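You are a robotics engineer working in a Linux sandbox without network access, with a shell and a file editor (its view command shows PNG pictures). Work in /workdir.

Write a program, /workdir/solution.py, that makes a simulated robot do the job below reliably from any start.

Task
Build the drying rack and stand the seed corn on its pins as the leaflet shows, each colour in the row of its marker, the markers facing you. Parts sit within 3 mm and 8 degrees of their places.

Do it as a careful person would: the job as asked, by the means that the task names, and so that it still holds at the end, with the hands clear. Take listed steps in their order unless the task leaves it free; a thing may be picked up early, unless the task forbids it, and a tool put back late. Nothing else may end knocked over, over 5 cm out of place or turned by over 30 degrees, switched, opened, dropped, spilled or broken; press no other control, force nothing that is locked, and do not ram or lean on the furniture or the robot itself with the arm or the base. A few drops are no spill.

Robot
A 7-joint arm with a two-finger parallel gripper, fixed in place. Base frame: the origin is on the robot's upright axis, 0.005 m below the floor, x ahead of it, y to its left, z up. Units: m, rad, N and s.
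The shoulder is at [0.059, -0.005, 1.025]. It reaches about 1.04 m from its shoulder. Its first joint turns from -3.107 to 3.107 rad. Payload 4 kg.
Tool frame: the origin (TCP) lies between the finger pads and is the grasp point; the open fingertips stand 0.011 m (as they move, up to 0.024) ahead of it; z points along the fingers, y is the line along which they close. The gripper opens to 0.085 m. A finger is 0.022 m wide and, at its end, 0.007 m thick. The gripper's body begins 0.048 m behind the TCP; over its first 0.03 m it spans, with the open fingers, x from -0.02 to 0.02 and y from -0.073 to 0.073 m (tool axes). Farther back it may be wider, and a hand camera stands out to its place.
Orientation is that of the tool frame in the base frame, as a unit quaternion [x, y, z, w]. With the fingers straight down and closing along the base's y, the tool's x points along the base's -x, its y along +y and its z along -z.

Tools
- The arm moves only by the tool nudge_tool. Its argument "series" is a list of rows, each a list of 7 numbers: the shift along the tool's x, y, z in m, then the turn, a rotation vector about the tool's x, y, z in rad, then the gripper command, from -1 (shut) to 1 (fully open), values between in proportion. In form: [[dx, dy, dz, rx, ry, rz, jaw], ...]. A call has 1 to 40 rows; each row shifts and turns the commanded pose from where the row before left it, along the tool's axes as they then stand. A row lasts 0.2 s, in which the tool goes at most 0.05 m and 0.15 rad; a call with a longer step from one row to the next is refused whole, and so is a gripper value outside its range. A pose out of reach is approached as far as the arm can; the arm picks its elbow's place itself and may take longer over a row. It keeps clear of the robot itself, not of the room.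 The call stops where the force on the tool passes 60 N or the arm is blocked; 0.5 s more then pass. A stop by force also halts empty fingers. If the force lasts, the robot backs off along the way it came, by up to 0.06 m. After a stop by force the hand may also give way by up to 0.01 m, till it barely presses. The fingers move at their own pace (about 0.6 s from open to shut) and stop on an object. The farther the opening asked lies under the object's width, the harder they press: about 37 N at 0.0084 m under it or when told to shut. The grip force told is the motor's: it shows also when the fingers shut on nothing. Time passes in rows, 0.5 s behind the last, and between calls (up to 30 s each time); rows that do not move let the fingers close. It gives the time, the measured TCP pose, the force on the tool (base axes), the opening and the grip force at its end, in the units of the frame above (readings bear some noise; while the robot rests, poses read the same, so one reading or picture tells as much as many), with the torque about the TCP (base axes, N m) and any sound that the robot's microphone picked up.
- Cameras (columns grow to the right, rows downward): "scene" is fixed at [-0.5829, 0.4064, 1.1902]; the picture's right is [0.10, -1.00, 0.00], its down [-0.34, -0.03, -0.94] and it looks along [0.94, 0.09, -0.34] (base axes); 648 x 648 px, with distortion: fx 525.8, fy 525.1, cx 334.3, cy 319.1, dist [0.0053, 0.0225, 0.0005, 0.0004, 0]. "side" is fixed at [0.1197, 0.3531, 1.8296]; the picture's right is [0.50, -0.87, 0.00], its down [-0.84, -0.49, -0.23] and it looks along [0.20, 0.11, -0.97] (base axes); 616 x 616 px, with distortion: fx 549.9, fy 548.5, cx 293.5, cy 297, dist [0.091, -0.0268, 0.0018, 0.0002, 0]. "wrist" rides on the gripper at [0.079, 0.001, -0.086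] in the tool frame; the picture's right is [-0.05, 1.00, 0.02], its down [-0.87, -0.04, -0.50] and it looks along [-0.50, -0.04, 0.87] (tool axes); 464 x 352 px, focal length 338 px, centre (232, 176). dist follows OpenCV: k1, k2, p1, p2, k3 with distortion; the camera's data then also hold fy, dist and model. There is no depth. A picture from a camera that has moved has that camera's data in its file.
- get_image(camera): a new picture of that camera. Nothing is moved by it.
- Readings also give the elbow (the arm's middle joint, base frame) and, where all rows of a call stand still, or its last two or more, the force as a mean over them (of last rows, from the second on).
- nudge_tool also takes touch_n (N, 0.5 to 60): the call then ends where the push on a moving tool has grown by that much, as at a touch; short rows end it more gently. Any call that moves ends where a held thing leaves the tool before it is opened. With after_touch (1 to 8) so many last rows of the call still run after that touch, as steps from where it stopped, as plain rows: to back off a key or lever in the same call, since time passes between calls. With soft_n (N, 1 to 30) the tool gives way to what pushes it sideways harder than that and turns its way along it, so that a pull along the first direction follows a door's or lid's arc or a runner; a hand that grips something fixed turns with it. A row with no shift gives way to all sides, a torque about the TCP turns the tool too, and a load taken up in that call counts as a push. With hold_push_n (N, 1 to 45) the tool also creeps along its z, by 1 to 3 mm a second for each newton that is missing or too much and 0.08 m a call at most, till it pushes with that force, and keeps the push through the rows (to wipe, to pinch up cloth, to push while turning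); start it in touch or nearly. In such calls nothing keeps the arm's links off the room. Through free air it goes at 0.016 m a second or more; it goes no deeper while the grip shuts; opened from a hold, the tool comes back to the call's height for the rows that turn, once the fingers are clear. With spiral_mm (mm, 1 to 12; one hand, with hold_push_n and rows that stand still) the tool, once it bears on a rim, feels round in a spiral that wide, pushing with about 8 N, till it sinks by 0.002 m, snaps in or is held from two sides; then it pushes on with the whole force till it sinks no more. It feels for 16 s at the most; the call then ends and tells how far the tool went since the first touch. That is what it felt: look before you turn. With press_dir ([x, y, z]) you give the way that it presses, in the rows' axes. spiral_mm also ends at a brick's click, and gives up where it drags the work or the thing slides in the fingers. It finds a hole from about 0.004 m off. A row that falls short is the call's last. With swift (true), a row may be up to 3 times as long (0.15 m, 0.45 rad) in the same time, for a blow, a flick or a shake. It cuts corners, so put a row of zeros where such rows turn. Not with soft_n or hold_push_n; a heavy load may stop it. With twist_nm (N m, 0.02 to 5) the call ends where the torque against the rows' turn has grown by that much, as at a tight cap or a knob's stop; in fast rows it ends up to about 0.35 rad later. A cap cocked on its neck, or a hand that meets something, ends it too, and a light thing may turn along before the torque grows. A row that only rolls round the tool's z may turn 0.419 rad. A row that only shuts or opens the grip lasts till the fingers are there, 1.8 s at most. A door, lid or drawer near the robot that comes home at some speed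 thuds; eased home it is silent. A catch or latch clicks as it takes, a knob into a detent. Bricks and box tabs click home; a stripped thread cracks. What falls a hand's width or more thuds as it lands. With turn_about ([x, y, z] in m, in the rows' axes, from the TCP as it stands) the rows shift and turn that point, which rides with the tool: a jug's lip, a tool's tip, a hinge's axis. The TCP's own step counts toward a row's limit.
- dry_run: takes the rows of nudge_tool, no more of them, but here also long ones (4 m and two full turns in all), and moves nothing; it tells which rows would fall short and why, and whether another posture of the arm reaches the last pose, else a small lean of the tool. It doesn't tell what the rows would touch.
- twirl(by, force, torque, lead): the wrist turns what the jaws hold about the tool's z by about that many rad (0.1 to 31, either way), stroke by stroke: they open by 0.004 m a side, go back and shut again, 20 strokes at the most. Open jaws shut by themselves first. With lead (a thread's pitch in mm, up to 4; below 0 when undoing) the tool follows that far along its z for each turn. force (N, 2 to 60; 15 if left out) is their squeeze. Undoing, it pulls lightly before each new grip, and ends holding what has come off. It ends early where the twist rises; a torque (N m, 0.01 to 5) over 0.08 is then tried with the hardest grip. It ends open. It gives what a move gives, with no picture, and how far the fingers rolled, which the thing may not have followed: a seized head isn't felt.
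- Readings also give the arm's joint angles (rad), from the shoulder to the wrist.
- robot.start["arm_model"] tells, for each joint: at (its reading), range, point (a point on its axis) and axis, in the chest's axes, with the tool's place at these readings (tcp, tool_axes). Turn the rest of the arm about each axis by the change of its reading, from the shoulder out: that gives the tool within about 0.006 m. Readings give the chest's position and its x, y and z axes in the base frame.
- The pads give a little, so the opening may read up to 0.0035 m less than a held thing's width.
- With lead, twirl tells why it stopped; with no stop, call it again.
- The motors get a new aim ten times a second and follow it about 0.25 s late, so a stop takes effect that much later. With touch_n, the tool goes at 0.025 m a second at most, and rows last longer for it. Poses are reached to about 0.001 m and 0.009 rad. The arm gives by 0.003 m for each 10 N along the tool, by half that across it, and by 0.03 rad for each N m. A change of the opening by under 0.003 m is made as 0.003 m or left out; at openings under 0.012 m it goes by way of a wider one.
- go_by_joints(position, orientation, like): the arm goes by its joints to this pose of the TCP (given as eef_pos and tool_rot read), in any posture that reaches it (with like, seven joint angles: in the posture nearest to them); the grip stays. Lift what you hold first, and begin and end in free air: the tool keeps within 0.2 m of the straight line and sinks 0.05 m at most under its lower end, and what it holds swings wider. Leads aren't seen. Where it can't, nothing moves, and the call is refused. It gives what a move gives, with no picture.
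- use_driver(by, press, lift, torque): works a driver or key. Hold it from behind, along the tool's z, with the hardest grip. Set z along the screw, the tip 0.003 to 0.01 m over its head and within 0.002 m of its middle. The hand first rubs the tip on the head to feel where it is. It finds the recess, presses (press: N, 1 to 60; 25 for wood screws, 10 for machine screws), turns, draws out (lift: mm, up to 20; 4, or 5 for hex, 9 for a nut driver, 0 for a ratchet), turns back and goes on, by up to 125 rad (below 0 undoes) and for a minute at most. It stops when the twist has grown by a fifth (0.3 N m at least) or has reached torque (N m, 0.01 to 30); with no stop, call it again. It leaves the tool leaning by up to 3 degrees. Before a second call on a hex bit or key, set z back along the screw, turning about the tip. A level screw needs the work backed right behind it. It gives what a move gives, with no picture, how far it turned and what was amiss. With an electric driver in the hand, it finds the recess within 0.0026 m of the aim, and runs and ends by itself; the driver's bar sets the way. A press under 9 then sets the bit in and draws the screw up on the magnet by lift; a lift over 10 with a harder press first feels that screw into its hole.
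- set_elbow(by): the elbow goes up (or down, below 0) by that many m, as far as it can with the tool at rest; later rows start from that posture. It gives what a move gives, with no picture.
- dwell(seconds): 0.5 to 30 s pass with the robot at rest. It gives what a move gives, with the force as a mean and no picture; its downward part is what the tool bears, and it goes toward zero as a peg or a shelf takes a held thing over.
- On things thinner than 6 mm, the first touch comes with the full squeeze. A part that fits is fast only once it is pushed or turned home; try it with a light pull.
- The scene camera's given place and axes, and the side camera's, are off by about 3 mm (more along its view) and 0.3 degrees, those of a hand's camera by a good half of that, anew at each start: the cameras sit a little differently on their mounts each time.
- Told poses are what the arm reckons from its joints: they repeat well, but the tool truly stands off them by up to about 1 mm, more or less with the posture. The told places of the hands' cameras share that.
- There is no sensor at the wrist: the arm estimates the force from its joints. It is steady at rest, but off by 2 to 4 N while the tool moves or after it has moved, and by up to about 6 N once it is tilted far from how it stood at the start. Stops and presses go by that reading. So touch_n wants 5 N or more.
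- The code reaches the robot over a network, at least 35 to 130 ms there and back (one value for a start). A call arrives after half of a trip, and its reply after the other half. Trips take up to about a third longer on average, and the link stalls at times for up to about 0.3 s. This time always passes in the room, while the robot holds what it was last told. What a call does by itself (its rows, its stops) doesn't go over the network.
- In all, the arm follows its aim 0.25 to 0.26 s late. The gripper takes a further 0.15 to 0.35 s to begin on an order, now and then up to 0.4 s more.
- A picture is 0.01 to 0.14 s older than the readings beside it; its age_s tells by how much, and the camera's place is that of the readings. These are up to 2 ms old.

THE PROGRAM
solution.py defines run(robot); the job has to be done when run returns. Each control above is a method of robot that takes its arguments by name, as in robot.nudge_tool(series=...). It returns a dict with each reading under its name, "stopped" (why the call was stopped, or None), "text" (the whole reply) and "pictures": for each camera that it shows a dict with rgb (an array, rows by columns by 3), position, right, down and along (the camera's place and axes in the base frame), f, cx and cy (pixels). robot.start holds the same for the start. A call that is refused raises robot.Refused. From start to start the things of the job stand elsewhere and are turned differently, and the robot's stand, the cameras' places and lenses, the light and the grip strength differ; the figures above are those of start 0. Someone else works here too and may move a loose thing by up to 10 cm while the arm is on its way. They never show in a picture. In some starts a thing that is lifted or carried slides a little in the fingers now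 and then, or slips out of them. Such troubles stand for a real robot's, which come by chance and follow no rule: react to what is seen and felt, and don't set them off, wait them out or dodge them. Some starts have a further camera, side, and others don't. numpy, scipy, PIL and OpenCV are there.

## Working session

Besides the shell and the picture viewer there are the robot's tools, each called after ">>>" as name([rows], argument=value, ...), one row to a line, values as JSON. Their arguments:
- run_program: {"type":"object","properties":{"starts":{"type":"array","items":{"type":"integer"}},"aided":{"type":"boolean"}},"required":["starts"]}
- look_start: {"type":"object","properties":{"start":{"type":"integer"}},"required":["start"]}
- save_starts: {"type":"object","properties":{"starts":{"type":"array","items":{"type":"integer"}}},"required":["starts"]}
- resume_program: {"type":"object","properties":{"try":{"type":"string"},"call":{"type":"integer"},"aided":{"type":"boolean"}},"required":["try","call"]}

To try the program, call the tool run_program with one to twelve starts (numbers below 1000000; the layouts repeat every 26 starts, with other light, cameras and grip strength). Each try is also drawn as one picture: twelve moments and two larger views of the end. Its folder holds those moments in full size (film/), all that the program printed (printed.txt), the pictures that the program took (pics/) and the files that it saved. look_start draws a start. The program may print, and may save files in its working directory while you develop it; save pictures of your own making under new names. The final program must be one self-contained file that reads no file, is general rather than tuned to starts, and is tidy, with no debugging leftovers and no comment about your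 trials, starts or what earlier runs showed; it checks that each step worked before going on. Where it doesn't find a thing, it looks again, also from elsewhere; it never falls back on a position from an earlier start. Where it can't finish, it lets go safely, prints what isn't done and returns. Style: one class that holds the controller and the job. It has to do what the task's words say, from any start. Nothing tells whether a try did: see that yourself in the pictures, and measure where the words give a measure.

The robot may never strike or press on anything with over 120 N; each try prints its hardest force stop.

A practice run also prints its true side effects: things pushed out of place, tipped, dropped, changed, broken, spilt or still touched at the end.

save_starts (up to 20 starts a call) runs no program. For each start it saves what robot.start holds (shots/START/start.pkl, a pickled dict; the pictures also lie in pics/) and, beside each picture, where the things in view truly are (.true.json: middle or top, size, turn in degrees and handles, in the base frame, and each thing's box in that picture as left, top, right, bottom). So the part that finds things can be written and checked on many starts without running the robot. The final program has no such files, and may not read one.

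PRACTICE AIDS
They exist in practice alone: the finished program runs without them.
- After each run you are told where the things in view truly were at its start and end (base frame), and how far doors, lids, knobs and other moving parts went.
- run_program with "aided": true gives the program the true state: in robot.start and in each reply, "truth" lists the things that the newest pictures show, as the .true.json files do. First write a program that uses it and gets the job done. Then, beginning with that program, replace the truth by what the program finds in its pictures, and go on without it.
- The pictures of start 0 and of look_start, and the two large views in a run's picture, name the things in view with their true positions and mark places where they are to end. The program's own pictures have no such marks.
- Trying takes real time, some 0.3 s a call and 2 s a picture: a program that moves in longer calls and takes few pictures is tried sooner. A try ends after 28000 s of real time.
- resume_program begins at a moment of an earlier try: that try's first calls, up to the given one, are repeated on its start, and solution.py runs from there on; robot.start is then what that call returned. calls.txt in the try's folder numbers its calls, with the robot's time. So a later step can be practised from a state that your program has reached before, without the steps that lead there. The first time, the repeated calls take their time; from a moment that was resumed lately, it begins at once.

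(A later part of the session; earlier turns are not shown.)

```bash
cd /workdir && cat src/0*.py src/1*.py src/2*.py 2>/dev/null | head -700
```

```text
"""Builds the seed corn rack and stands the markers and the ears on its pins.

Poses are 4 x 4 matrices in the base frame. A part's own frame has its origin in the middle
of its foot, z up and x along its length (on a stepped side: toward the high end).
"""
from contextlib import suppress
from itertools import chain, islice, permutations, product, repeat
from types import SimpleNamespace

import cv2
import numpy as np
from scipy import ndimage
from scipy.spatial.transform import Rotation

X, Y, Z = np.eye(3)
MM = 0.001
DEG = np.pi / 180
FINGERS_DOWN = np.diag([1.0, -1.0, -1.0])
HALF_TURN = np.diag([-1.0, -1.0, 1.0, 1.0])
# Hue, its leeway and least depth of the colours, in the plane of log(red / green) and log(green / blue).
COLOURS = {"red": (2, 36, 0.33), "yellow": (72, 26, 0.38), "blue": (-100, 50, 0.15)}

# The kit's design in mm. Its true size is this times a factor that is measured on the base.
BASE_HALF, BASE_TOP = (160, 100), 18
SLOT_X, SLOT_HALF, SLOT_FLOOR = 135, (5.5, 85.5), 8
SIDE_HALF = (85, 5)
STEP_ENDS, STEP_TOPS = (-85, -29, 29, 85), (40, 64, 88)
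NOTCH_X, NOTCH_HALF, NOTCH_DEPTH = (-58, 0, 58), 9.5, 8
RAIL_HALF, RAIL_TOP, LAP_HALF, LAP_DEPTH = (152, 9), 18, 5.5, 6
PIN_X, PIN_RADIUS, PIN_TOP = (-96, -32, 32, 96), 2, 40
EAR_PROFILE = ((0, 11), (3, 13.4), (9, 15), (20, 15.8), (40, 15.3), (58, 14.3), (74, 12.8), (88, 10.2), (95, 3.8))
STEM_RADIUS, STEM_TOP, PLATE_HALF, PLATE_TOP = 8.7, 26, (20.5, 3.5), 50.5
# The turn about its z, in degrees, that leaves a thing alike.
SYMMETRY = {"base": 180, "leaflet": 360, "side": 360, "rail": 180, "marker": 180, "ear": 15}
# Turns about x and then y, in degrees, in which a part rests on level ground or propped on a peg.
RESTS = {"side": [(0, 0), (90, 0), (-90, 0)], "rail": [(0, 0), (90, 0)], "ear": [(0, 0), (92.5, 0)],
         "marker": [(0, 0), (101, 0), (0, 65), (0, 90), (180, 0)]}
PROPPED = {"marker": [(114, 0)], "ear": [(81, 0)]}
# Turns, as rotation vectors in degrees, that a part can make on the spot.
TWISTS = {"rail": [90 * X, -90 * X], "marker": [yaw * Z for yaw in (30, -30, 60, -60, 90)]}
# Where a part that has fallen on other things is looked for: turns about x and about y, and heights in mm.
TUMBLES = {"side": ((-110, -90, -70, -45, -20, 20, 45, 70, 90, 110), (-12, 0, 12), (5, 25)),
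           "rail": ((0, 45, 90, 125), (-16, -8, 0, 8, 16), (5, 25, 45, 70)),
           "marker": ((0, 35, 70, 101, 135, 170), (-50, 0, 50), (5, 20, 40, 60, 80)),
           "ear": ((10, 30, 50, 70, 92, 112, 135, 160), (0,), (5, 20, 35, 50, 65, 80))}

# The leaflet is an A3 sheet on a slanted stand. Places on it are in mm from its lower left corner.
SHEET, SHEET_SLANT = (420, 300), 60 * DEG
PLAN_VIEW = ((289, 12), (400, 12), (400, 80), (289, 80))
STEP_ICONS = ([(266, 172)], [(401, 172)], [(132, 85)])
PICTURED_ROWS = ([(195, 46), (211, 42), (227, 38)],
                 [(202, 62), (218, 58), (234, 54)],
                 [(209, 76), (224, 73), (240, 69)])

MAT_HEIGHT = 8 * MM
KIT = ([("ear", colour, 3) for colour in COLOURS] + [("side", "wood", 2), ("rail", "wood", 3)]
       + [("marker", colour, 1) for colour in COLOURS])
USUAL_SCALE = 0.96
# How well the pictures bear out a fitted shape, from 0 to 1.
LIKELY, SURE, VERY_SURE, CERTAIN = 0.5, 0.63, 0.72, 0.8
# The heights at which the table is looked for, and half the size of the area searched round the base.
TABLE_HEIGHTS = np.arange(0.66, 0.83, 0.016)
WORK_AREA = (0.7, 0.4)
# A base that is turned from the robot by more than this is turned to face it.
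FACING = 20 * DEG
# Farther to the left than this, the bent arm comes near the robot's own mast.
LEFTMOST = 92 * DEG

# Where the pads take a part: x, z and the part's width there in mm, the axis they close along, and a cost.
GRIP_PLACES = {"side": ((5, 40, 10, "y", 0), (42, 58, 10, "y", 0.25), (60, 58, 10, "y", 0.5), (57, 79, 56, "x", 2),
                        (13, 32, 64, "z", 1), (-17, 32, 64, "z", 1.5), (-44, 20, 40, "z", 3)),
               "rail": ((0, 12, 18, "y", 0), (-64, 12, 18, "y", 0.8), (64, 12, 18, "y", 0.8),
                        (0, 9, 18, "z", 1), (-64, 9, 18, "z", 1.8), (64, 9, 18, "z", 1.8),
                        (0, 31, 68, "x", 3), (-64, 31, 68, "x", 5), (64, 31, 68, "x", 5)),
               "marker": ((0, 39, 7, "y", 0), (0, 43, 7, "y", 0.2), (0, 37, 42, "x", 0.8), (0, 44, 42, "x", 1.2),
                          (0, 11, 17.4, "x", 1.5)),
               "ear": ((0, 44, 31, "y", 0), (0, 55, 30, "y", 0.3), (0, 66, 29, "y", 0.8), (0, 31, 31, "y", 1.5))}
GRIP_DEPTH = 9 * MM
PITCHES = np.array([0, 180, *(s * a for a in (*range(10, 60, 10), *range(60, 180, 15)) for s in (1, -1))]) * DEG
YAWS = np.arange(0, 360, 30) * DEG
MOST_LEAN = 56 * DEG
FINGER_PLAY, FULLY_OPEN = 6 * MM, 85 * MM
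# How deep a part goes into its joint in mm, and from how high above that it is aimed in m.
ENTRY_DEPTH = {"side": 10, "rail": 14, "marker": 22, "ear": 22}
HOVER = {"side": 0.04, "rail": 0.07, "marker": 0.025, "ear": 0.025}
MOST_TRIES = 20


def turn(vector):
    return Rotation.from_rotvec(vector).as_matrix()


def turn_of(matrix):
    return Rotation.from_matrix(matrix[:3, :3]).as_rotvec()


def pose(position=(0, 0, 0), axes=np.eye(3)):
    matrix = np.eye(4)
    matrix[:3, :3], matrix[:3, 3] = axes, position
    return matrix


def inverse(matrix):
    return pose(-matrix[:3, :3].T @ matrix[:3, 3], matrix[:3, :3].T)


def shifted(matrix, by):
    return pose(by) @ matrix


def carry(matrix, points):
    return points @ matrix[:3, :3].T + matrix[:3, 3]


def norm(vectors):
    return np.linalg.norm(vectors, axis=-1)


def unit(vectors):
    return vectors / np.maximum(norm(vectors), 1e-12)[..., None]


def heading(angle):
    return np.array([np.cos(angle), np.sin(angle), 0.0])


def bearing(vector):
    return np.arctan2(vector[1], vector[0])


def wrap(angle, period=2 * np.pi):
    return (angle + period / 2) % period - period / 2


def swing_to(direction, start=Z):
    """The shortest turn that takes one direction to another, as a rotation vector."""
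    axis = np.cross(start, direction)
    return unit(axis) * np.arctan2(norm(axis), start @ direction)


def tool_axes(yaw, swing=(0, 0, 0)):
    """Fingers down with the camera on the side given by yaw, then swung."""
    return turn(swing) @ turn(yaw * Z) @ FINGERS_DOWN


def tipped(roll, pitch):
    """Axes turned by so many degrees about x and then about y."""
    return turn(pitch * DEG * Y) @ turn(roll * DEG * X)


def way_out(axes, up=Z):
    """The steepest way along which open fingers leave a thing that lies between them."""
    return unit(up - (up @ axes[:3, 1]) * axes[:3, 1])


def level_axes(tool):
    """Upright axes whose y lies along the line on which the fingers close."""
    return turn((bearing(tool[:3, 1]) - np.pi / 2) * Z)


def yaw_and_swing(tool):
    swing = swing_to(tool[:3, 2], -Z)
    return bearing(turn(-swing) @ tool[:3, 0]), swing


def without(things, others):
    return [thing for thing in things if not any(thing is other for other in others)]


def corners(boxes):
    """The corners of boxes, each given by its lowest and its highest corner."""
    return boxes[..., list(product((0, 1), repeat=3)), [0, 1, 2]].reshape(-1, 3)


def ring(points):
    """The segments of a closed polygon."""
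    points = np.asarray(points, float)
    return list(zip(points, np.roll(points, -1, 0)))


def prism(face, depth):
    """The edges of a polygon drawn out along a vector."""
    face = np.asarray(face, float)
    return ring(face) + ring(face + depth) + list(zip(face, face + depth))


def rectangle(x, half, z):
    return [(x + i * half[0], j * half[1], z) for i, j in ((-1, -1), (1, -1), (1, 1), (-1, 1))]


def lengths(segments):
    return norm(segments[:, 1] - segments[:, 0])


def spread(segments, counts):
    """About so many evenly spaced points on each segment, and the segments' directions there."""
    ends = np.cumsum(counts)
    marks = np.arange(0.5, np.sum(counts) - 1e-6)
    index = np.searchsorted(ends, marks)
    run = segments[index, 1] - segments[index, 0]
    return segments[index, 1] - ((ends[index] - marks) / counts[index])[:, None] * run, unit(run)


def soft(value, width):
    """A smooth step from 0 to 1 where the value passes zero."""
    return 0.5 + 0.5 * np.tanh(value / width)


def box_distance(points, boxes):
    """Signed distance of each point to the nearest of some axis-parallel boxes."""
    out = np.abs(points[..., None, :] - boxes.mean(1)) - (boxes[:, 1] - boxes[:, 0]) / 2
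    return (norm(np.maximum(out, 0)) + np.minimum(out.max(-1), 0)).min(-1)


def hidden(points, eye, boxes):
    """Which points have one of the boxes between them and the eye."""
    ray = unit(eye - points)
    ray = np.where(np.abs(ray) < 1e-9, 1e-9, ray)[:, None]
    low, high = (boxes[:, 0] - points[:, None]) / ray, (boxes[:, 1] - points[:, None]) / ray
    enter, leave = np.minimum(low, high).max(-1), np.maximum(low, high).min(-1)
    return (leave - np.maximum(enter, 0) > 0.2 * MM).any(-1)


def sample(image, pixels, outside=0.0):
    """Bilinear samples of an image at an array of (column, row)."""
    flat = np.clip(pixels.reshape(-1, 2), -9, 9999).astype(np.float32)
    count = len(flat)
    flat = np.pad(flat, ((0, 1024 - count % 1024), (0, 0))).reshape(-1, 1024, 2)
    values = cv2.remap(image, flat, None, cv2.INTER_LINEAR, borderValue=(outside,) * 4)
    return values.reshape(-1, *image.shape[2:])[:count].reshape(pixels.shape[:-1] + image.shape[2:])


def finger_tip(opening):
    """How far the fingertips stand ahead of the TCP."""
    return np.sqrt(0.05715 ** 2 - (opening / 2 - 0.0049) ** 2) + 0.0105 * opening - 0.0335


class RackBuilder:
    """Controller and job: finds the kit with the hand camera and puts it together.

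    A step that goes wrong raises RuntimeError; the job then lets go, looks again and retries it."""

    def __init__(self, robot):
        self.robot = robot
        start, model = robot.start, robot.start["arm_model"]
        joints = np.array(model["point"])
        self.shoulder = np.array(start["chest position"]) + (*joints[0, :2], joints[1, 2])
        self.upper_arm, self.forearm = norm(joints[3] - joints[1]), norm(joints[5] - joints[3])
        self.hand_length = norm(model["tcp"] - joints[5])
        self.parts, self.seats, self.failed_grasps, self.unsure = [], [], [], []
        self.base = self.leaflet = self.held = self.hold = self.floor = None
        self.note(start)
        self.jaw, self.scans = 1.0, 0
        self.white = np.full(3, 200.0)
        self.uncalibrate()
        self.mount = inverse(self.tool) @ self.look().told

    # ------------------------------------------------------------------ the arm

    def note(self, reading):
        self.tool = pose(reading["eef_pos"], Rotation.from_quat(reading["tool_rot"]).as_matrix())
        self.opening = reading["gripper_width"]
        self.joints = np.array(reading["joint angles"], float)
        if self.held:
            self.held.pose = self.tool @ inverse(self.hold)

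    def posture(self, tool):
        """The joint angles that reach a tool pose with the elbow up, and the reach to spare."""
        wrist = tool[:3, 3] - self.hand_length * tool[:3, 2] - self.shoulder
        a, b, c = self.upper_arm, self.forearm, norm(wrist)
        elbow = np.arccos(np.clip((c * c - a * a - b * b) / (2 * a * b), -1, 1))
        lift = np.arccos(wrist[2] / c) - np.arctan2(b * np.sin(elbow), a + b * np.cos(elbow))
        hand = turn(-(lift + elbow) * Y) @ turn(-bearing(wrist) * Z) @ tool[:3, :3]
        bend = np.arccos(np.clip(hand[2, 2], -1, 1))
        twist = bearing(hand[:, 2])
        roll = np.arctan2(hand[0, 1] - hand[1, 0], -hand[0, 0] - hand[1, 1])
        return np.array([bearing(wrist), lift, 0, elbow, -twist, bend, twist - roll]), a + b - c

    def strain(self, tool):
        """How near a tool pose is to the arm's limits: 0 is easy, 1 and more is out of reach."""
        (_, lift, _, elbow, twist, bend, roll), spare = self.posture(tool)
        return max(0, (0.06 - spare) / 0.045, (-0.1 - lift) / 0.25, (elbow - 2.15) / 0.25, (bend - 1.75) / 0.24,
                   (0.45 - bend) / 0.3, (abs(twist) - 1.4) / 0.6, (max(abs(roll), abs(twist + roll)) - 2.0) / 1.2)

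    def eased(self, tool):
        """A tool pose, drawn toward the robot if it is out of reach."""
        for _ in range(25):
            if self.posture(tool)[1] > 0.02:
                break
            tool = shifted(tool, -0.01 * heading(self.azimuth(tool[:3, 3])))
        return tool

    def azimuth(self, point):
        return bearing(point - self.shoulder)

    def spot(self, azimuth, reach, height):
        """A point on an arc round the shoulder, kept away from the mast."""
        return np.append((self.shoulder + reach * heading(min(azimuth, LEFTMOST)))[:2], height)

    def line(self, start, goal, step=0.04):
        """Poses along a move, which curves round the shoulder. A large roll goes the way that
        the last joint has room for."""
        (yaw0, swing0), (yaw1, swing1) = yaw_and_swing(start), yaw_and_swing(goal)
        roll = wrap(yaw1 - yaw0)
        if abs(roll) > 20 * DEG or norm((goal - start)[:2, 3]) > 0.1:
            first, last = self.posture(start)[0], self.posture(goal)[0]
            wound = self.joints[4] + self.joints[6]
            wound += wrap(first[4] + first[6] - wound)
            wanted = last[4] + last[6] - wound + wrap(last[0] - first[0])
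            roll = wanted + wrap(roll - wanted)
        arc = wrap(self.azimuth(goal[:3, 3]) - self.azimuth(start[:3, 3]))
        arm0, arm1 = start[:3, 3] - self.shoulder, turn(-arc * Z) @ (goal[:3, 3] - self.shoulder)
        length = norm(arm1 - arm0) + abs(arc) * max(norm(arm0), norm(arm1))
        count = int(np.ceil(max(1, length / step, (norm(swing1 - swing0) + abs(roll)) / 0.13)))
        return [pose(self.shoulder + turn(t * arc * Z) @ (arm0 + t * (arm1 - arm0)),
                     tool_axes(yaw0 + t * roll, swing0 + t * (swing1 - swing0)))
                for t in np.arange(1, count + 1) / count]

    def follow(self, poses, **options):
        """Moves through poses. False if the move was stopped or fell short."""
        steps = [inverse(a) @ b for a, b in zip([self.tool] + poses, poses)]
        rows = [[float(v) for v in (*step[:3, 3], *turn_of(step), self.jaw)] for step in steps]
        for first in range(0, len(rows), 40):
            reading = self.robot.nudge_tool(series=rows[first:first + 40], **options)
            self.note(reading)
            if reading["stopped"] or "out of reach" in reading["text"]:
                return False
        return True

    def move(self, goal, step=0.04, **options):
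        return self.follow(self.line(self.tool, goal, step), **options)

    def rise(self, by, step=0.02):
        return self.move(shifted(self.tool, by * Z), step)

    def grip(self, opening):
        jaw = float(np.clip(2 * opening / FULLY_OPEN - 1, -1, 1))
        if jaw != self.jaw:
            self.jaw = jaw
            self.follow([self.tool] * 2)

    def route(self, goal):
        """Poses up and across, at the lowest height that is clear of everything, to above a goal."""
        for level in max(self.tool[2, 3], goal[2, 3]) + np.arange(0, 0.3, 0.03):
            up, over = (self.eased(shifted(end, (level - end[2, 3]) * Z)) for end in (self.tool, goal))
            across = self.line(up, over)
            if all(self.clearance(tool, self.opening, self.held, self.hold) > 0.02 for tool in across):
                break
        return self.line(self.tool, up) + [up] + across

    def travel(self, goal, opening=None):
        """Goes to a goal from above. The fingers take the opening before the way down."""
        for _ in range(2):
            if self.follow(self.route(goal)):
                if opening:
                    self.grip(opening)
                if np.allclose(goal[:3, 3], self.tool[:3, 3], atol=3 * MM) or self.move(goal, 0.03):
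                    self.check_hold()
                    return
            self.check_hold()
            self.unwind()
        raise RuntimeError("the arm did not get to its goal")

    def unwind(self):
        """Takes the hand high up and brings the arm back to its usual posture, elbow up."""
        level = max(self.tool[2, 3], self.table + 0.36)
        self.move(self.eased(shifted(self.tool, (level - self.tool[2, 3]) * Z)))
        azimuth = min(self.azimuth(self.tool[:3, 3]), LEFTMOST - 0.2)
        home = pose(self.spot(azimuth, 0.5, level), tool_axes(azimuth))
        try:
            self.note(self.robot.go_by_joints(position=home[:3, 3].tolist(), like=self.posture(home)[0].tolist(),
                                              orientation=Rotation.from_matrix(home[:3, :3]).as_quat().tolist()))
        except self.robot.Refused:
            with suppress(self.robot.Refused):
                self.note(self.robot.set_elbow(by=0.3))
            self.move(home)

    def check_hold(self):
        if self.held and self.opening < 0.6 * self.held.width:
            part, self.held, self.hold = self.held, None, None
            carried = (part.pose - part.origin)[:3, 3] * (1, 1, 0)
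            part.pose = part.origin if norm(carried) < 0.02 else shifted(part.pose, (self.table - part.pose[2, 3]) * Z)
            self.unsure.append(self.middle(part))
            raise RuntimeError(f"the {self.name(part)} slipped out of the fingers")

    def look(self):
        picture = self.robot.get_image(camera="wrist")["pictures"]["wrist"]
        return self.make_view(picture, self.tool, self.opening)

    def viewpoint(self, target, distance, yaw, slant=0.0):
        """The tool pose from which the camera looks at a target, slanted from straight down toward yaw."""
        along, right = np.sin(slant) * heading(yaw) - np.cos(slant) * Z, heading(yaw - np.pi / 2)
        camera = pose(target - distance * along, np.column_stack([right, np.cross(along, right), along]))
        tool = camera @ inverse(self.mount)
        return pose(tool[:3, 3], turn(turn_of(tool)))

    def look_at(self, target, distance, slant=0.0, aside=0.0):
        """A view of a target with the fingers out of the way, as near the wanted slant as the arm likes."""
        if abs(self.joints[2]) > 0.9 or abs(self.joints[4] - self.posture(self.tool)[0][4]) > 1.5:
            self.unwind()
        yaw = self.azimuth(target)
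        target = target + aside * heading(yaw + np.pi / 2)

        def cost(change):
            tool = self.viewpoint(target, distance, yaw, slant + change)
            return abs(change) + self.strain(tool) + (self.clearance(tool, FULLY_OPEN) < 0.02)

        change = min(np.arange(-0.6, 0.7, 0.15), key=cost)
        return self.look_from(self.viewpoint(target, distance, yaw, slant + change))

    def look_from(self, tool):
        """A view with open fingers from a tool pose, or from as near to it as the arm gets."""
        with suppress(RuntimeError):
            self.travel(tool, FULLY_OPEN)
        view = self.look()
        if self.floor:
            self.note_bare_ground(view)
        return view

    # ------------------------------------------------------------------ shapes

    def set_scale(self, scale):
        """Makes the parts' shapes: sharp edges, turned bodies, solid boxes and surface points."""
        self.scale, self.mm = scale, scale * MM
        (bx, by), (sx, sy), (rx, ry), (px, py) = BASE_HALF, SLOT_HALF, RAIL_HALF, PLATE_HALF
        length, thick = SIDE_HALF

        base_edges = prism(rectangle(0, BASE_HALF, 0), BASE_TOP * Z)
        for x in (-SLOT_X, SLOT_X):
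            base_edges += prism(rectangle(x, SLOT_HALF, SLOT_FLOOR), (BASE_TOP - SLOT_FLOOR) * Z)
        strips = ((-bx, -SLOT_X - sx), (-SLOT_X + sx, SLOT_X - sx), (SLOT_X + sx, bx))
        base_boxes = [((a, -by, 0), (b, by, BASE_TOP)) for a, b in strips]
        base_boxes += [((-bx, a, 0), (bx, b, BASE_TOP)) for a, b in ((-by, -sy), (sy, by))]
        base_boxes += [((-bx, -by, 0), (bx, by, SLOT_FLOOR))]

        columns = []
        for start, end, top, notch in zip(STEP_ENDS, STEP_ENDS[1:], STEP_TOPS, NOTCH_X):
            a, b = notch - NOTCH_HALF, notch + NOTCH_HALF
            columns += [(start, a, top), (a, b, top - NOTCH_DEPTH), (b, end, top)]
        profile = [(-length, 0)] + [(x, top) for a, b, top in columns for x in (a, b)] + [(length, 0)]
        side_edges = prism([(x, -thick, z) for x, z in profile], 2 * thick * Y)
        side_boxes = [((a, -thick, 0), (b, thick, top)) for a, b, top in columns]

        ends = (-rx, -SLOT_X - LAP_HALF, -SLOT_X + LAP_HALF, SLOT_X - LAP_HALF, SLOT_X + LAP_HALF, rx)
        pieces = list(zip(ends, ends[1:], (0, LAP_DEPTH, 0, LAP_DEPTH, 0)))
        profile = [(-rx, RAIL_TOP)] + [(x, z) for a, b, z in pieces for x in (a, b)] + [(rx, RAIL_TOP)]
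        rail_edges = prism([(x, -ry, z) for x, z in profile], 2 * ry * Y)
        rail_boxes = [((a, -ry, z), (b, ry, RAIL_TOP)) for a, b, z in pieces]
        pins = [(x, ((RAIL_TOP, PIN_RADIUS), (PIN_TOP - 3, PIN_RADIUS), (PIN_TOP, 0.6))) for x in PIN_X]

        plate_edges = prism(rectangle(0, PLATE_HALF, STEM_TOP), (PLATE_TOP - STEM_TOP) * Z)
        inner = STEM_RADIUS * np.sqrt(0.5)
        plate_boxes = [((-px, -py, STEM_TOP), (px, py, PLATE_TOP)), ((-inner, -inner, 0), (inner, inner, STEM_TOP))]
        stem = [(0, ((0, STEM_RADIUS), (STEM_TOP, STEM_RADIUS)))]

        wide, high = SHEET
        sheet = ring(self.on_sheet([(0, 0), (wide, 0), SHEET, (0, high)])) + ring(self.on_sheet(PLAN_VIEW))
        margin = self.on_sheet(list(product((12, wide - 12), (15, 150, 285))) + [(140, 15), (280, 15), (300, 285)])
        stand = [((x, y - 8, 0), (-x, 190, z)) for x, y, z in self.on_sheet([(0, v) for v in range(20, 301, 20)])]

        self.shapes = {
            "base": self.shape(base_edges, base_boxes, [], rectangle(0, (100, 70), BASE_TOP)),
            "side": self.shape(side_edges, side_boxes, [], [(x, 0, z - 12) for x, z in zip(NOTCH_X, STEP_TOPS)]),
            "rail": self.shape(rail_edges, rail_boxes, pins, [(x, 0, RAIL_TOP) for x in (-145, -60, 0, 60, 145)]),
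            "marker": self.shape(plate_edges, plate_boxes, stem, [(0, 0, 12), *product((-15, 0, 15), [0], (33, 46))]),
            "ear": self.shape([], [], [(0, EAR_PROFILE)],
                              rectangle(0, (7, 7), 16) + rectangle(0, (7, 7), 48) + [(0, 0, 32), (0, 0, 72)]),
            "leaflet": self.shape(sheet, stand, [], margin, MM)}

    def shape(self, edges, boxes, turned, core, size=None):
        size = size or self.mm
        circle = np.array([heading(a) for a in np.arange(0, 360, 15) * DEG])
        bodies = [np.array([(x, 0, z) + r * circle for z, r in profile]) * size for x, profile in turned]
        edges, boxes = np.reshape(edges, (-1, 2, 3)) * size, np.reshape(boxes, (-1, 2, 3)) * size
        ribs = [np.stack([body[:-1, ::2], body[1:, ::2]], 2).reshape(-1, 2, 3) for body in bodies]
        lines = np.concatenate([edges] + ribs)
        skin = np.vstack([*lines, spread(lines, lengths(lines) / (7 * MM))[0]])
        skin = skin[np.unique(np.round(skin / (4 * MM)), axis=0, return_index=True)[1]]
        hulls = np.reshape([(body.min((0, 1)), body.max((0, 1))) for body in bodies], (-1, 2, 3))
        solids = np.concatenate([boxes, hulls])
        middle = (solids.min((0, 1)) + solids.max((0, 1))) / 2
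        return SimpleNamespace(edges=edges, boxes=boxes, bodies=bodies, solids=solids, skin=skin,
                               core=np.array(core) * size, middle=middle, radius=norm(skin - middle).max())

    @staticmethod
    def on_sheet(places):
        """Places on the leaflet's sheet in the leaflet's own frame, in mm."""
        across, up = np.transpose(places)
        return np.column_stack([across - SHEET[0] / 2, up * np.cos(SHEET_SLANT), 4 + up * np.sin(SHEET_SLANT)])

    @staticmethod
    def hand_boxes(opening):
        """Boxes round the fingers and their links, then the palm, body, plug, camera and wrist."""
        tip, half = finger_tip(opening), opening / 2
        finger = np.array([((-0.011, half, tip - 0.038), (0.011, half + 0.0075, tip)),
                           ((-0.008, half, tip - 0.014), (0.008, half + 0.011, tip - 0.006)),
                           ((-0.008, half, tip - 0.040), (0.008, half + 0.015, tip - 0.014)),
                           ((-0.0195, half + 0.001, tip - 0.056), (0.0195, half + 0.019, tip - 0.036)),
                           ((-0.014, half, tip - 0.066), (0.014, half + 0.033, tip - 0.042)),
                           ((-0.020, min(half, 0.02), -0.080), (0.020, 0.055 + 0.43 * half, tip - 0.056))])
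        other = finger.copy()
        other[:, :, 1] = -finger[:, ::-1, 1]
        rest = [((-0.020, -0.040, -0.080), (0.020, 0.040, -0.048)),
                ((-0.040, -0.052, -0.150), (0.040, 0.052, -0.080)),
                ((-0.057, -0.020, -0.125), (-0.030, 0.020, -0.079)),
                ((0.030, -0.018, -0.125), (0.102, 0.018, -0.078)),
                ((-0.048, -0.050, -0.360), (0.085, 0.050, -0.130))]
        return np.concatenate([finger, other, rest])

    @staticmethod
    def new_part(kind, place, colour="wood"):
        return SimpleNamespace(kind=kind, colour=colour, pose=place, seat=None, doubted=False)

    @staticmethod
    def name(thing):
        return f"{thing.colour} {thing.kind}" if thing.colour in COLOURS else thing.kind

    def middle(self, part):
        return carry(part.pose, self.shapes[part.kind].middle)

    def skin(self, part):
        return carry(part.pose, self.shapes[part.kind].skin)

    def core(self, part):
        return carry(part.pose, self.shapes[part.kind].core)

    def resting(self, kind, axes, height):
        """The pose of a thing, turned to some axes, that rests at a height with its middle over the origin."""
        shape = self.shapes[kind]
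        return pose((*-(axes @ shape.middle)[:2], height - (shape.skin @ axes[2]).min()), axes)

    @staticmethod
    def nearest_rest(part):
        """The least turn after which a part could rest on level ground."""
        up, ups = part.pose[2, :3], np.array([tipped(*rest)[2] for rest in RESTS[part.kind]])
        ups[:, :2] = norm(ups[:, None, :2]) * unit(up[:2]) if part.kind == "ear" else np.copysign(ups[:, :2], up[:2])
        return turn(min((swing_to(Z, part.pose[:3, :3] @ up) for up in ups), key=norm))

    def distance(self, part, points, pins=True):
        """Signed distances of points from a part; from a rail with or without its pins."""
        shape, own = self.shapes[part.kind], carry(inverse(part.pose), points)
        if part.kind != "ear":
            return box_distance(own, shape.boxes if part.kind == "rail" and not pins else shape.solids)
        heights, radii = np.transpose(EAR_PROFILE) * self.mm
        out = np.stack([norm(own[..., :2]) - np.interp(own[..., 2], heights, radii),
                        abs(own[..., 2] - heights[-1] / 2) - heights[-1] / 2], -1)
        return norm(np.maximum(out, 0)) + np.minimum(out.max(-1), 0)

    def neighbours(self, part, gap):
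        reach = self.shapes[part.kind].radius + gap
        return [other for other in self.parts if other is not part
                and norm(self.middle(other) - self.middle(part)) < reach + self.shapes[other.kind].radius]
```

```bash
cd /workdir && cat src/30_fit.py src/40_find.py
```

```text
    # ------------------------------------------------------------------ pictures and fitting

    def make_view(self, picture, tool, opening):
        told = pose(picture["position"], np.column_stack([picture[k] for k in ("right", "down", "along")]))
        rgb = cv2.GaussianBlur(np.asarray(picture["rgb"], np.float32), (0, 0), 0.6)
        view = SimpleNamespace(rgb=rgb, told=told, tool=tool, opening=opening, f=picture["f"],
                               centre=np.array([picture["cx"], picture["cy"]]) - 0.5, maps={})
        view.free = np.ones(rgb.shape[:2], np.float32)
        for box in self.hand_boxes(opening)[:-5]:
            pixels = self.project(view, carry(tool, corners(box + [[-3 * MM], [3 * MM]])))
            cv2.fillConvexPoly(view.free, cv2.convexHull(pixels.round().astype(np.int32)), 0.0)
        return view

    def camera(self, view):
        return view.told @ self.camera_fix

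    def project(self, view, points):
        local = carry(inverse(self.camera(view)), points)
        return local[..., :2] / np.maximum(local[..., 2:], 0.01) * view.f + view.centre

    def outline(self, part, view, others):
        """Points and directions on those edges of a part that the view can show."""
        shape, eye = self.shapes[part.kind], self.camera(view)[:3, 3]
        own_eye = carry(inverse(part.pose), eye)
        segments = [shape.edges]
        for body in shape.bodies:
            body = body.reshape(-1, 3)
            pixels = self.project(view, carry(part.pose, body)).astype(np.float32)
            segments.append(np.array(ring(body[cv2.convexHull(pixels, returnPoints=False)[:, 0]])))
        segments = np.concatenate(segments)
        pixels = np.minimum(lengths(self.project(view, carry(part.pose, segments))), 1500)
        points, along = spread(segments, np.minimum(pixels, np.sqrt(30 * pixels)) / 3)
        keep = ~hidden(points, own_eye, shape.boxes) | (part.kind == "leaflet")
        points, along = carry(part.pose, points[keep]), along[keep] @ part.pose[:3, :3].T
        keep = self.in_the_open(points, eye, others)
        return points[keep], along[keep]

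    def in_the_open(self, points, eye, parts):
        """Which points none of the parts hides from the eye."""
        seen = np.ones(len(points), bool)
        for part in parts:
            into = inverse(part.pose)
            seen &= ~hidden(carry(into, points + MM * Z), carry(into, eye), self.shapes[part.kind].solids)
        return seen

    def cross_cuts(self, view, points, along, reach, masked=True):
        """Short cuts through the picture across edge points: their pixels, and the pixels that
        each point moves along its cut for a metre of shift."""
        pixels = self.project(view, points)
        tangent = unit(self.project(view, points + 1e-4 * along) - pixels)
        normal = tangent[:, ::-1] * (1, -1)
        free = view.free if masked else np.ones_like(view.free)
        keep = sample(free, pixels[:, None] + np.array([-3, 0, 3])[:, None] * normal[:, None]).min(1) > 0.99
        points, pixels, tangent, normal = points[keep], pixels[keep], tangent[keep], normal[keep]
        moved = self.project(view, points[:, None] + 1e-5 * np.eye(3)) - pixels[:, None]
        cuts = pixels[:, None] + np.arange(-reach, reach + 0.1, 0.5)[:, None] * normal[:, None]
        valid = ndimage.minimum_filter1d(sample(free, cuts), 7, axis=1) > 0.99
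        return SimpleNamespace(points=points, cuts=cuts, tangent=tangent, normal=normal, valid=valid,
                               gain=(moved * normal[:, None]).sum(-1) / 1e-5)

    @staticmethod
    def edge_strength(view, cut, straight=True):
        """How much each place on the cuts looks like an edge, from 0 to 1."""
        strips = [np.sqrt(sample(view.rgb, cut.cuts + k * cut.tangent[:, None]) + 12) for k in (-1.5, 0, 1.5)]
        across = norm(np.gradient(sum(strips) / 3, 0.5, axis=1)) ** 2
        along = norm(strips[2] - strips[0]) ** 2 / 3 * straight
        return across / (across + along + 0.4 ** 2) * cut.valid

    def maps(self, view):
        """For each pixel, from 0 to 1: edges (as a doubled angle), how busy it is, and its tints."""
        if not view.maps:
            root = np.sqrt(view.rgb + 12)
            slope = (cv2.Sobel(root, -1, 1, 0) - 1j * cv2.Sobel(root, -1, 0, 1)) / 8
            power = (np.abs(slope) ** 2).sum(-1)
            edges = ndimage.gaussian_filter((slope ** 2).sum(-1) / (power + 0.3 ** 2), 0.8)
            busy = cv2.GaussianBlur(power ** 2 / (power ** 2 + 0.25 ** 4), (0, 0), 1.0)
            red, green, blue = np.log((view.rgb + 8) / (self.white + 8)).astype(np.float32).transpose(2, 0, 1)
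            hue, depth = np.arctan2(green - blue, red - green) / DEG, np.hypot(green - blue, red - green)
            white = soft(0.15 - depth, 0.04) * soft(green + 0.65, 0.15)
            view.maps = {"edges": edges, "busy": busy, "white": white, "wood": 1 - white,
                         "smooth": (power < 0.55 ** 2).astype(np.float32)}
            for colour, (own_hue, leeway, least_depth) in COLOURS.items():
                alike = soft(leeway - abs(wrap(hue - own_hue, 360)), 6)
                view.maps[colour] = alike * soft(depth / least_depth - 1, 0.25)
        return view.maps

    @staticmethod
    def solve_edges(jacobian, strength, sigma, start=None, widest=3.0, offset=0.0):
        """The change of the unknowns that lays the edge points on the picture's edges.

        Each point is drawn softly to the peaks on its cut, through a narrowing window. Gives the
        change and each point's support."""
        half = strength.shape[1] // 2
        left, mid, right = strength[:, :-2], strength[:, 1:-1], strength[:, 2:]
        peaks = mid * ((mid > left) & (mid >= right) & (left > 0) & (right > 0))
        places = (np.arange(1 - half, half) + (right - left) / np.maximum(4 * mid - 2 * left - 2 * right, 1e-9)) / 2
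        best = np.argsort(-peaks, axis=1)[:, :5]
        peaks, places = np.take_along_axis(peaks, best, 1), np.take_along_axis(places, best, 1)
        places = np.where(peaks > 0, places, 0)
        change = np.zeros(len(sigma)) if start is None else start / sigma
        scaled = jacobian * sigma
        for window in [*np.geomspace(widest, 0.7, 6), 0.7, 0.7]:
            pull = peaks ** 2 * np.exp(-0.5 * ((places - (scaled @ change)[:, None]) / window) ** 2)
            total = pull.sum(1)
            weight = total / (total + 0.05)
            aim = (pull * places).sum(1) / np.maximum(total, 1e-12)
            normal = (scaled.T * weight) @ scaled + np.eye(len(sigma))
            change = np.linalg.solve(normal, (scaled.T * weight) @ aim - offset / sigma)
        return change * sigma, weight

    @staticmethod
    def search_edges(jacobian, strength, sigma, firm):
        """A wide search, at random and then along each unknown, for the change that meets the most edges."""
        random, count = np.random.default_rng(0), len(sigma)
        some = random.permutation(len(strength))[:350]
        jacobian, strength = jacobian[some] * sigma, ndimage.gaussian_filter1d(strength[some], 1.5, axis=1)
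        strength[:, [0, -1]] = 0
        half, rows = strength.shape[1] // 2, np.arange(len(some))
        steps = [width * random.normal(size=(1500, count)) for width in (1.2, 0.5, 0.25, 0.1, 0.05)]
        steps.insert(4, np.kron(np.linspace(-4, 4, 250)[:, None], np.eye(count)))
        best = np.zeros((1, count))
        for step in steps:
            tries = np.vstack([best, best[random.integers(len(best), size=len(step))] + step])
            places = np.clip(np.rint(2 * tries @ jacobian.T).astype(int) + half, 0, 2 * half)
            score = strength[rows, places].mean(1) - 0.003 * firm * (tries ** 2).sum(1)
            best = tries[np.argsort(-score)[:20]]
        return best[0] * sigma

    def evidence(self, part, view, others, reach):
        """The cuts across a part's outline in a view, with their edge strengths."""
        points, along = self.outline(part, view, others)
        if len(points) < 4:
            return None
        cut = self.cross_cuts(view, points, along, reach)
        if len(cut.points) < 4:
            return None
        cut.strength = self.edge_strength(view, cut, straight=part.kind != "ear")
        if part.colour in COLOURS:
            maps = self.maps(view)
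            band = np.linspace(2, 3 + 2.5 * MM * np.median(norm(cut.gain)), 4)
            inside, outside = (cut.cuts + (way * band)[:, None, None, None] * cut.normal[:, None] for way in (-1, 1))
            tint_in, tint_out = sample(maps[part.colour], inside), sample(maps[part.colour], outside)
            if part.kind == "ear":
                kernels_beyond = (tint_out * sample(maps["busy"], outside)).mean(0)
                cut.strength *= (0.25 + 0.75 * tint_in.mean(0)) * (1 - 0.9 * kernels_beyond)
            else:
                cut.strength *= 0.15 + 0.85 * np.maximum(tint_in[0], tint_out[0])
        return cut

    def fit(self, group, views, shift, tilt, axes=np.eye(3), pivot=None, firm=1):
        """Moves a group of parts as one till their edges lie on those in the views.

        shift (mm) and tilt (degrees) tell how far it may be off, along and about the given axes,
        firm how much that weighs against the views. Gives the share of the outline that the views bear out."""
        sigma = np.concatenate([np.broadcast_to(shift, 3) * MM, np.broadcast_to(tilt, 3) * DEG])
        pivot = self.middle(group[0]) if pivot is None else pivot
        levers = norm(np.cross((self.skin(group[0]) - pivot)[:, None], axes.T)).max(0)
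        zoom = max(view.f / norm(self.camera(view)[:3, 3] - pivot) for view in views)
        wide = int(np.clip(2.5 * zoom * np.hypot(sigma[:3].max(), (sigma[3:] * levers).max()), 5, 45))
        others = [self.neighbours(part, 0.08) for part in group]
        total, support = np.zeros(6), 0.0
        for stage, reach in enumerate((wide, 5, 4)):
            cuts = [self.evidence(part, view, near, reach) for part, near in zip(group, others) for view in views]
            cuts = [cut for cut in cuts if cut]
            if not cuts:
                return 0.0
            jacobian = np.vstack([np.hstack([c.gain @ axes, np.cross(c.points - pivot, c.gain) @ axes]) for c in cuts])
            strength = np.vstack([c.strength for c in cuts])
            start = self.search_edges(jacobian, strength, sigma, firm) if stage == 0 else None
            change, weight = self.solve_edges(jacobian, strength, sigma / firm, start, 1.5, total)
            total, support = total + change, weight.mean()
            move = pose(pivot + axes @ change[:3], turn(axes @ change[3:])) @ pose(-pivot)
            for part in group:
                part.pose = move @ part.pose
            pivot = carry(move, pivot)
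        return support

    def finger_evidence(self, view, reach):
        tip, segments = finger_tip(view.opening), []
        for side in (-1, 1):
            inner, outer = side * view.opening / 2, side * (view.opening / 2 + 0.0072)
            path = [(-0.0106, inner, tip - 0.03), (-0.0106, inner, tip), (0.0091, inner, tip),
                    (0.0091, outer, tip), (0.0091, outer, tip - 0.008)]
            segments += list(zip(path, path[1:]))
        segments = np.array([[0.9, 0.1], [0.1, 0.9]]) @ np.array(segments)
        points, along = spread(carry(view.tool, segments), lengths(segments) / (2 * MM))
        cut = self.cross_cuts(view, points, along, reach, masked=False)
        cut.strength = self.edge_strength(view, cut)
        return cut

    def calibrate(self, base, views):
        """Finds the base's pose, the kit's size and the camera's true seat on the hand together,
        from the edges of the base and of the fingers. Each view may stand a little off as well."""
        sigma = np.array([0.01] * 3 + [1e-5, 1e-5, 0.03, 0.02] + [0.003] * 3 + [0.004] * 3 + [0.0003] * 3 * len(views))
        for reach, widest in ((12, 6), (6, 2), (4, 1.2), (4, 1)):
            blocks, strengths = [], []
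            for number, view in enumerate(views):
                camera = self.camera(view)
                on_base = self.evidence(base, view, self.neighbours(base, 0.05), reach)
                for cut in filter(None, (on_base, self.finger_evidence(view, reach))):
                    block = np.zeros((len(cut.points), len(sigma)))
                    block[:, 7:10] = -cut.gain @ camera[:3, :3]
                    block[:, 10:13] = -np.cross(cut.points - camera[:3, 3], cut.gain) @ camera[:3, :3]
                    if cut is on_base:
                        arm = cut.points - base.pose[:3, 3]
                        block[:, :7] = np.column_stack([cut.gain, np.cross(arm, cut.gain), (arm * cut.gain).sum(1)])
                        block[:, 13 + 3 * number:16 + 3 * number] = cut.gain
                    blocks.append(block)
                    strengths.append(cut.strength)
            change, weight = self.solve_edges(np.vstack(blocks), np.vstack(strengths), sigma, widest=widest)
            base.pose = pose(base.pose[:3, 3] + change[:3], turn(change[3:6]) @ base.pose[:3, :3])
            self.set_scale(self.scale * (1 + change[6]))
            self.camera_fix = self.camera_fix @ pose(change[7:10], turn(change[10:13]))
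        return weight.mean()

    # ------------------------------------------------------------------ searching

    def chart(self, centre, half, cell):
        """A level grid round a point: columns to the robot's right, rows away from it."""
        axes = turn((bearing(centre - self.shoulder) - np.pi / 2) * Z)
        frame = pose((*centre[:2], 0), axes) @ pose((-half[0], -half[1], 0))
        return SimpleNamespace(frame=frame, cell=cell, size=tuple(int(2 * h / cell) for h in half), layers={})

    def flatten(self, view, image, chart, height):
        """An image of a view as it lies on a chart at some height."""
        local = inverse(self.camera(view)) @ shifted(chart.frame, height * Z)
        lens = np.array([[view.f, 0, view.centre[0]], [0, view.f, view.centre[1]], [0, 0, 1]])
        warp = lens @ local[:3, [0, 1, 3]] * (chart.cell, chart.cell, 1)
        return cv2.warpPerspective(image, warp, chart.size, flags=cv2.WARP_INVERSE_MAP | cv2.INTER_LINEAR)

    def layer(self, name, views, chart, height):
        """The views' mean of one of their maps on a level plane. What truly lies that high comes out sharp."""
        level = round(height / (2 * chart.cell))
        if (name, level) not in chart.layers:
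            total = 0
            for view in views:
                if name == "seen":
                    image = view.free
                elif name in ("cos", "sin"):
                    angle = 2 * bearing(chart.frame[:3, :3].T @ view.told[:3, 0]) - (name == "sin") * np.pi / 2
                    image = (self.maps(view)["edges"] * complex(np.exp(1j * angle))).real * view.free
                    image = cv2.GaussianBlur(image, (0, 0), 400 * chart.cell - 0.6)
                else:
                    image = view.free * np.prod([self.maps(view)[word] for word in name.split()], axis=0)
                total = total + self.flatten(view, image, chart, 2 * chart.cell * level)
            if name != "seen":
                total = total / (self.layer("seen", views, chart, height) + 0.4)
            chart.layers[name, level] = total
        return chart.layers[name, level]

    def sweep(self, part, views, chart, count):
        """Slides and turns a part, which rests over the origin, across a chart. Gives its likeliest poses."""
        shape = self.shapes[part.kind]
        above = SimpleNamespace(told=pose(50 * Z, FINGERS_DOWN), f=50 * 300.0, centre=np.zeros(2))
        points, along = self.outline(part, above, [])
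        points, along = points[abs(along[:, 2]) < 0.4], along[abs(along[:, 2]) < 0.4]
        core = self.core(part)
        filling = part.colour + " busy" * (part.kind == "ear")
        (columns, rows), step = chart.size, 2 * chart.cell / shape.radius

        def gather(terms, axes):
            total, farthest = np.zeros((rows, columns), np.float32), np.array(chart.size) - 1
            for name, point, weight in terms:
                i, j = np.clip(np.rint((axes @ point)[:2] / chart.cell), -farthest, farthest).astype(int)
                into = total[max(0, -j):rows - max(0, j), max(0, -i):columns - max(0, i)]
                field = self.layer(name, views, chart, point[2])
                cv2.scaleAdd(field[max(0, j):rows + min(0, j), max(0, i):columns + min(0, i)], weight, into, into)
            return total

        period = SYMMETRY[part.kind] * DEG if part.pose[2, 2] > 0.9 else 2 * np.pi
        best, best_yaw = np.zeros((2, rows, columns), np.float32)
        for yaw in np.arange(0, period, max(step, 15 * DEG * (part.kind == "ear"))):
            axes = turn(yaw * Z)
            normals = -np.exp(2j * (bearing(along.T) + yaw)) / len(points)
            edges = gather([*zip(repeat("cos"), points, normals.real), *zip(repeat("sin"), points, normals.imag)], axes)
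            filled = gather(zip(repeat(filling), core, repeat(1 / len(core))), axes)
            score = (edges + 0.3 * (part.kind in ("ear", "leaflet"))) * filled ** 2
            best_yaw[score > best] = yaw
            best = np.maximum(best, score)
        peaks = np.argwhere((best == cv2.dilate(best, np.ones((7, 7)))) & (best > 0.02))
        peaks = sorted(peaks, key=lambda peak: -best[tuple(peak)])[:count]
        return [chart.frame @ pose((i * chart.cell, j * chart.cell, 0), turn(best_yaw[j, i] * Z)) @ part.pose
                for j, i in peaks]

    def sight(self, part, view):
        """The share of a part that lies open to a view."""
        points, eye = self.skin(part)[::7], self.camera(view)[:3, 3]
        seen = sample(view.free, self.project(view, points)) > 0.99
        if seen.any():
            seen &= self.in_the_open(points, eye, self.neighbours(part, 0.1))
        return seen.mean()

    def refit(self, part, views, slack=3.0, level=False):
        """Fits a part, which may be off by some mm, to the views that show it best; if level, it keeps
        its height and tilt. Gives how sure it is that the part is there, from 0 to 1."""
        shape, upright = self.shapes[part.kind], part.pose[2, 2] > 0.98
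        sights = [self.sight(part, view) for view in views]
        views = [views[i] for i in np.argsort(sights)[::-1][:5] if sights[i] > 0.2]
        if not views:
            return 0.0
        shift = slack * np.array([2 if part.colour == "wood" else 1, 1, 1])
        if level:
            spin = 1e-3 if part.kind == "ear" and upright else slack * MM / shape.radius / DEG
            shift[2], tilt, axes = 0.3, (0.1, 0.1, spin), turn(bearing(part.pose[:3, 0]) * Z)
        else:
            half, axes = np.ptp(shape.skin, axis=0) / 2, part.pose[:3, :3]
            tilt = np.minimum(slack * MM / np.sqrt(half @ half - half ** 2) / DEG, 8)
            if upright:
                tilt[:2] = np.minimum(tilt[:2], slack / 2)
            if part.kind == "ear":
                tilt[2] = 1e-3
        return self.fit([part], views, shift, tilt, axes) * np.sqrt(self.filled(part, views))

    def locate(self, part, views):
        """Finds a part again about where it was; it may have spun or rolled over on the spot."""
        start, pivot, fits = part.pose, pose(RAIL_TOP / 2 * self.mm * Z), []
        for twist in [0 * Z] + TWISTS.get(part.kind, []):
            part.pose = start @ pivot @ pose(axes=turn(twist * DEG)) @ inverse(pivot)
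            fits.append((self.settle(part, views), part.pose))
            if fits[-1][0] > CERTAIN:
                break
        score, part.pose = max(fits, key=lambda fit: fit[0])
        return score

    def settle(self, part, views):
        """Like refit. But a part that rests on level ground, as most do, takes its height and tilt from that."""
        score = self.refit(part, views)
        free, swing, middle = part.pose, self.nearest_rest(part), self.middle(part)
        part.pose = pose(middle, swing) @ shifted(free, -middle)
        gap = self.headroom(np.array([(*middle[:2], self.skin(part)[:, 2].min())]), base=part.kind != "side")
        if norm(turn_of(swing)) < 9 * DEG and -11 * MM < gap < 5 * MM:
            part.pose = shifted(part.pose, -gap * Z)
            rested = self.refit(part, views, level=True)
            if rested > score - 0.07 + 15 * min(gap, 0):
                return max(rested, score)
        part.pose = free
        return score

    def filled(self, part, views):
        """How far the inside of a part's outline has the part's colour."""
        core, others, shares = self.core(part), self.neighbours(part, 0.1), [0.5]
        for view in views:
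            pixels = self.project(view, core)
            seen = (sample(view.free, pixels) > 0.99) & self.in_the_open(core, view.told[:3, 3], others)
            shares += list(sample(self.maps(view)[part.colour], pixels)[seen])
        return np.mean(shares)

    def overlaps(self, part, leeway=4 * MM):
        return any(self.distance(other, self.skin(part)).min() < -leeway
                   or self.distance(other, self.core(part), pins=False).min() < 2 * MM
                   or self.distance(part, self.core(other)).min() < -leeway for other in self.neighbours(part, 0))

    def hunt(self, kind, colour, count, views, chart, rests, least, slack=3.0):
        """Searches views for so many more parts of a kind and colour that rest in one of some poses,
        give or take some mm, and adds those that it is sure of."""
        guesses = []
        for rest in rests:
            places = self.sweep(self.new_part(kind, rest, colour), views, chart, 40)
            parts = (self.new_part(kind, place, colour) for place in places)
            guesses += islice((part for part in parts if not self.overlaps(part, 12 * MM)),
                              min(3 + 3 * count, 100 // len(rests) + count))
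        guesses += [self.new_part(kind, self.seat_pose(seat) @ pose(axes=turn(yaw / 2 * Z)), colour)
                    for seat in self.open_seats() if seat.kind == kind for yaw in (YAWS if kind == "marker" else [0])]

        def rate(part):
            if slack > 3:
                self.refit(part, views, slack)
            return self.refit(part, views) * min(1, 0.6 + 0.2 * sum(self.sight(part, view) for view in views))

        found = []
        for score, part in sorted(zip(map(rate, guesses), guesses), key=lambda pair: -pair[0]):
            if len(found) < count and score > max(least, self.proof_needed(part)) and not self.overlaps(part):
                found.append(part)
                self.parts.append(part)
        return found

    def proof_needed(self, part):
        """Among things that are no part of the job, a likeness has to be closer."""
        foreign = self.floor and sample(self.floor.foreign, self.cells(self.middle(part))) > 0.5
        return VERY_SURE if foreign else LIKELY
```

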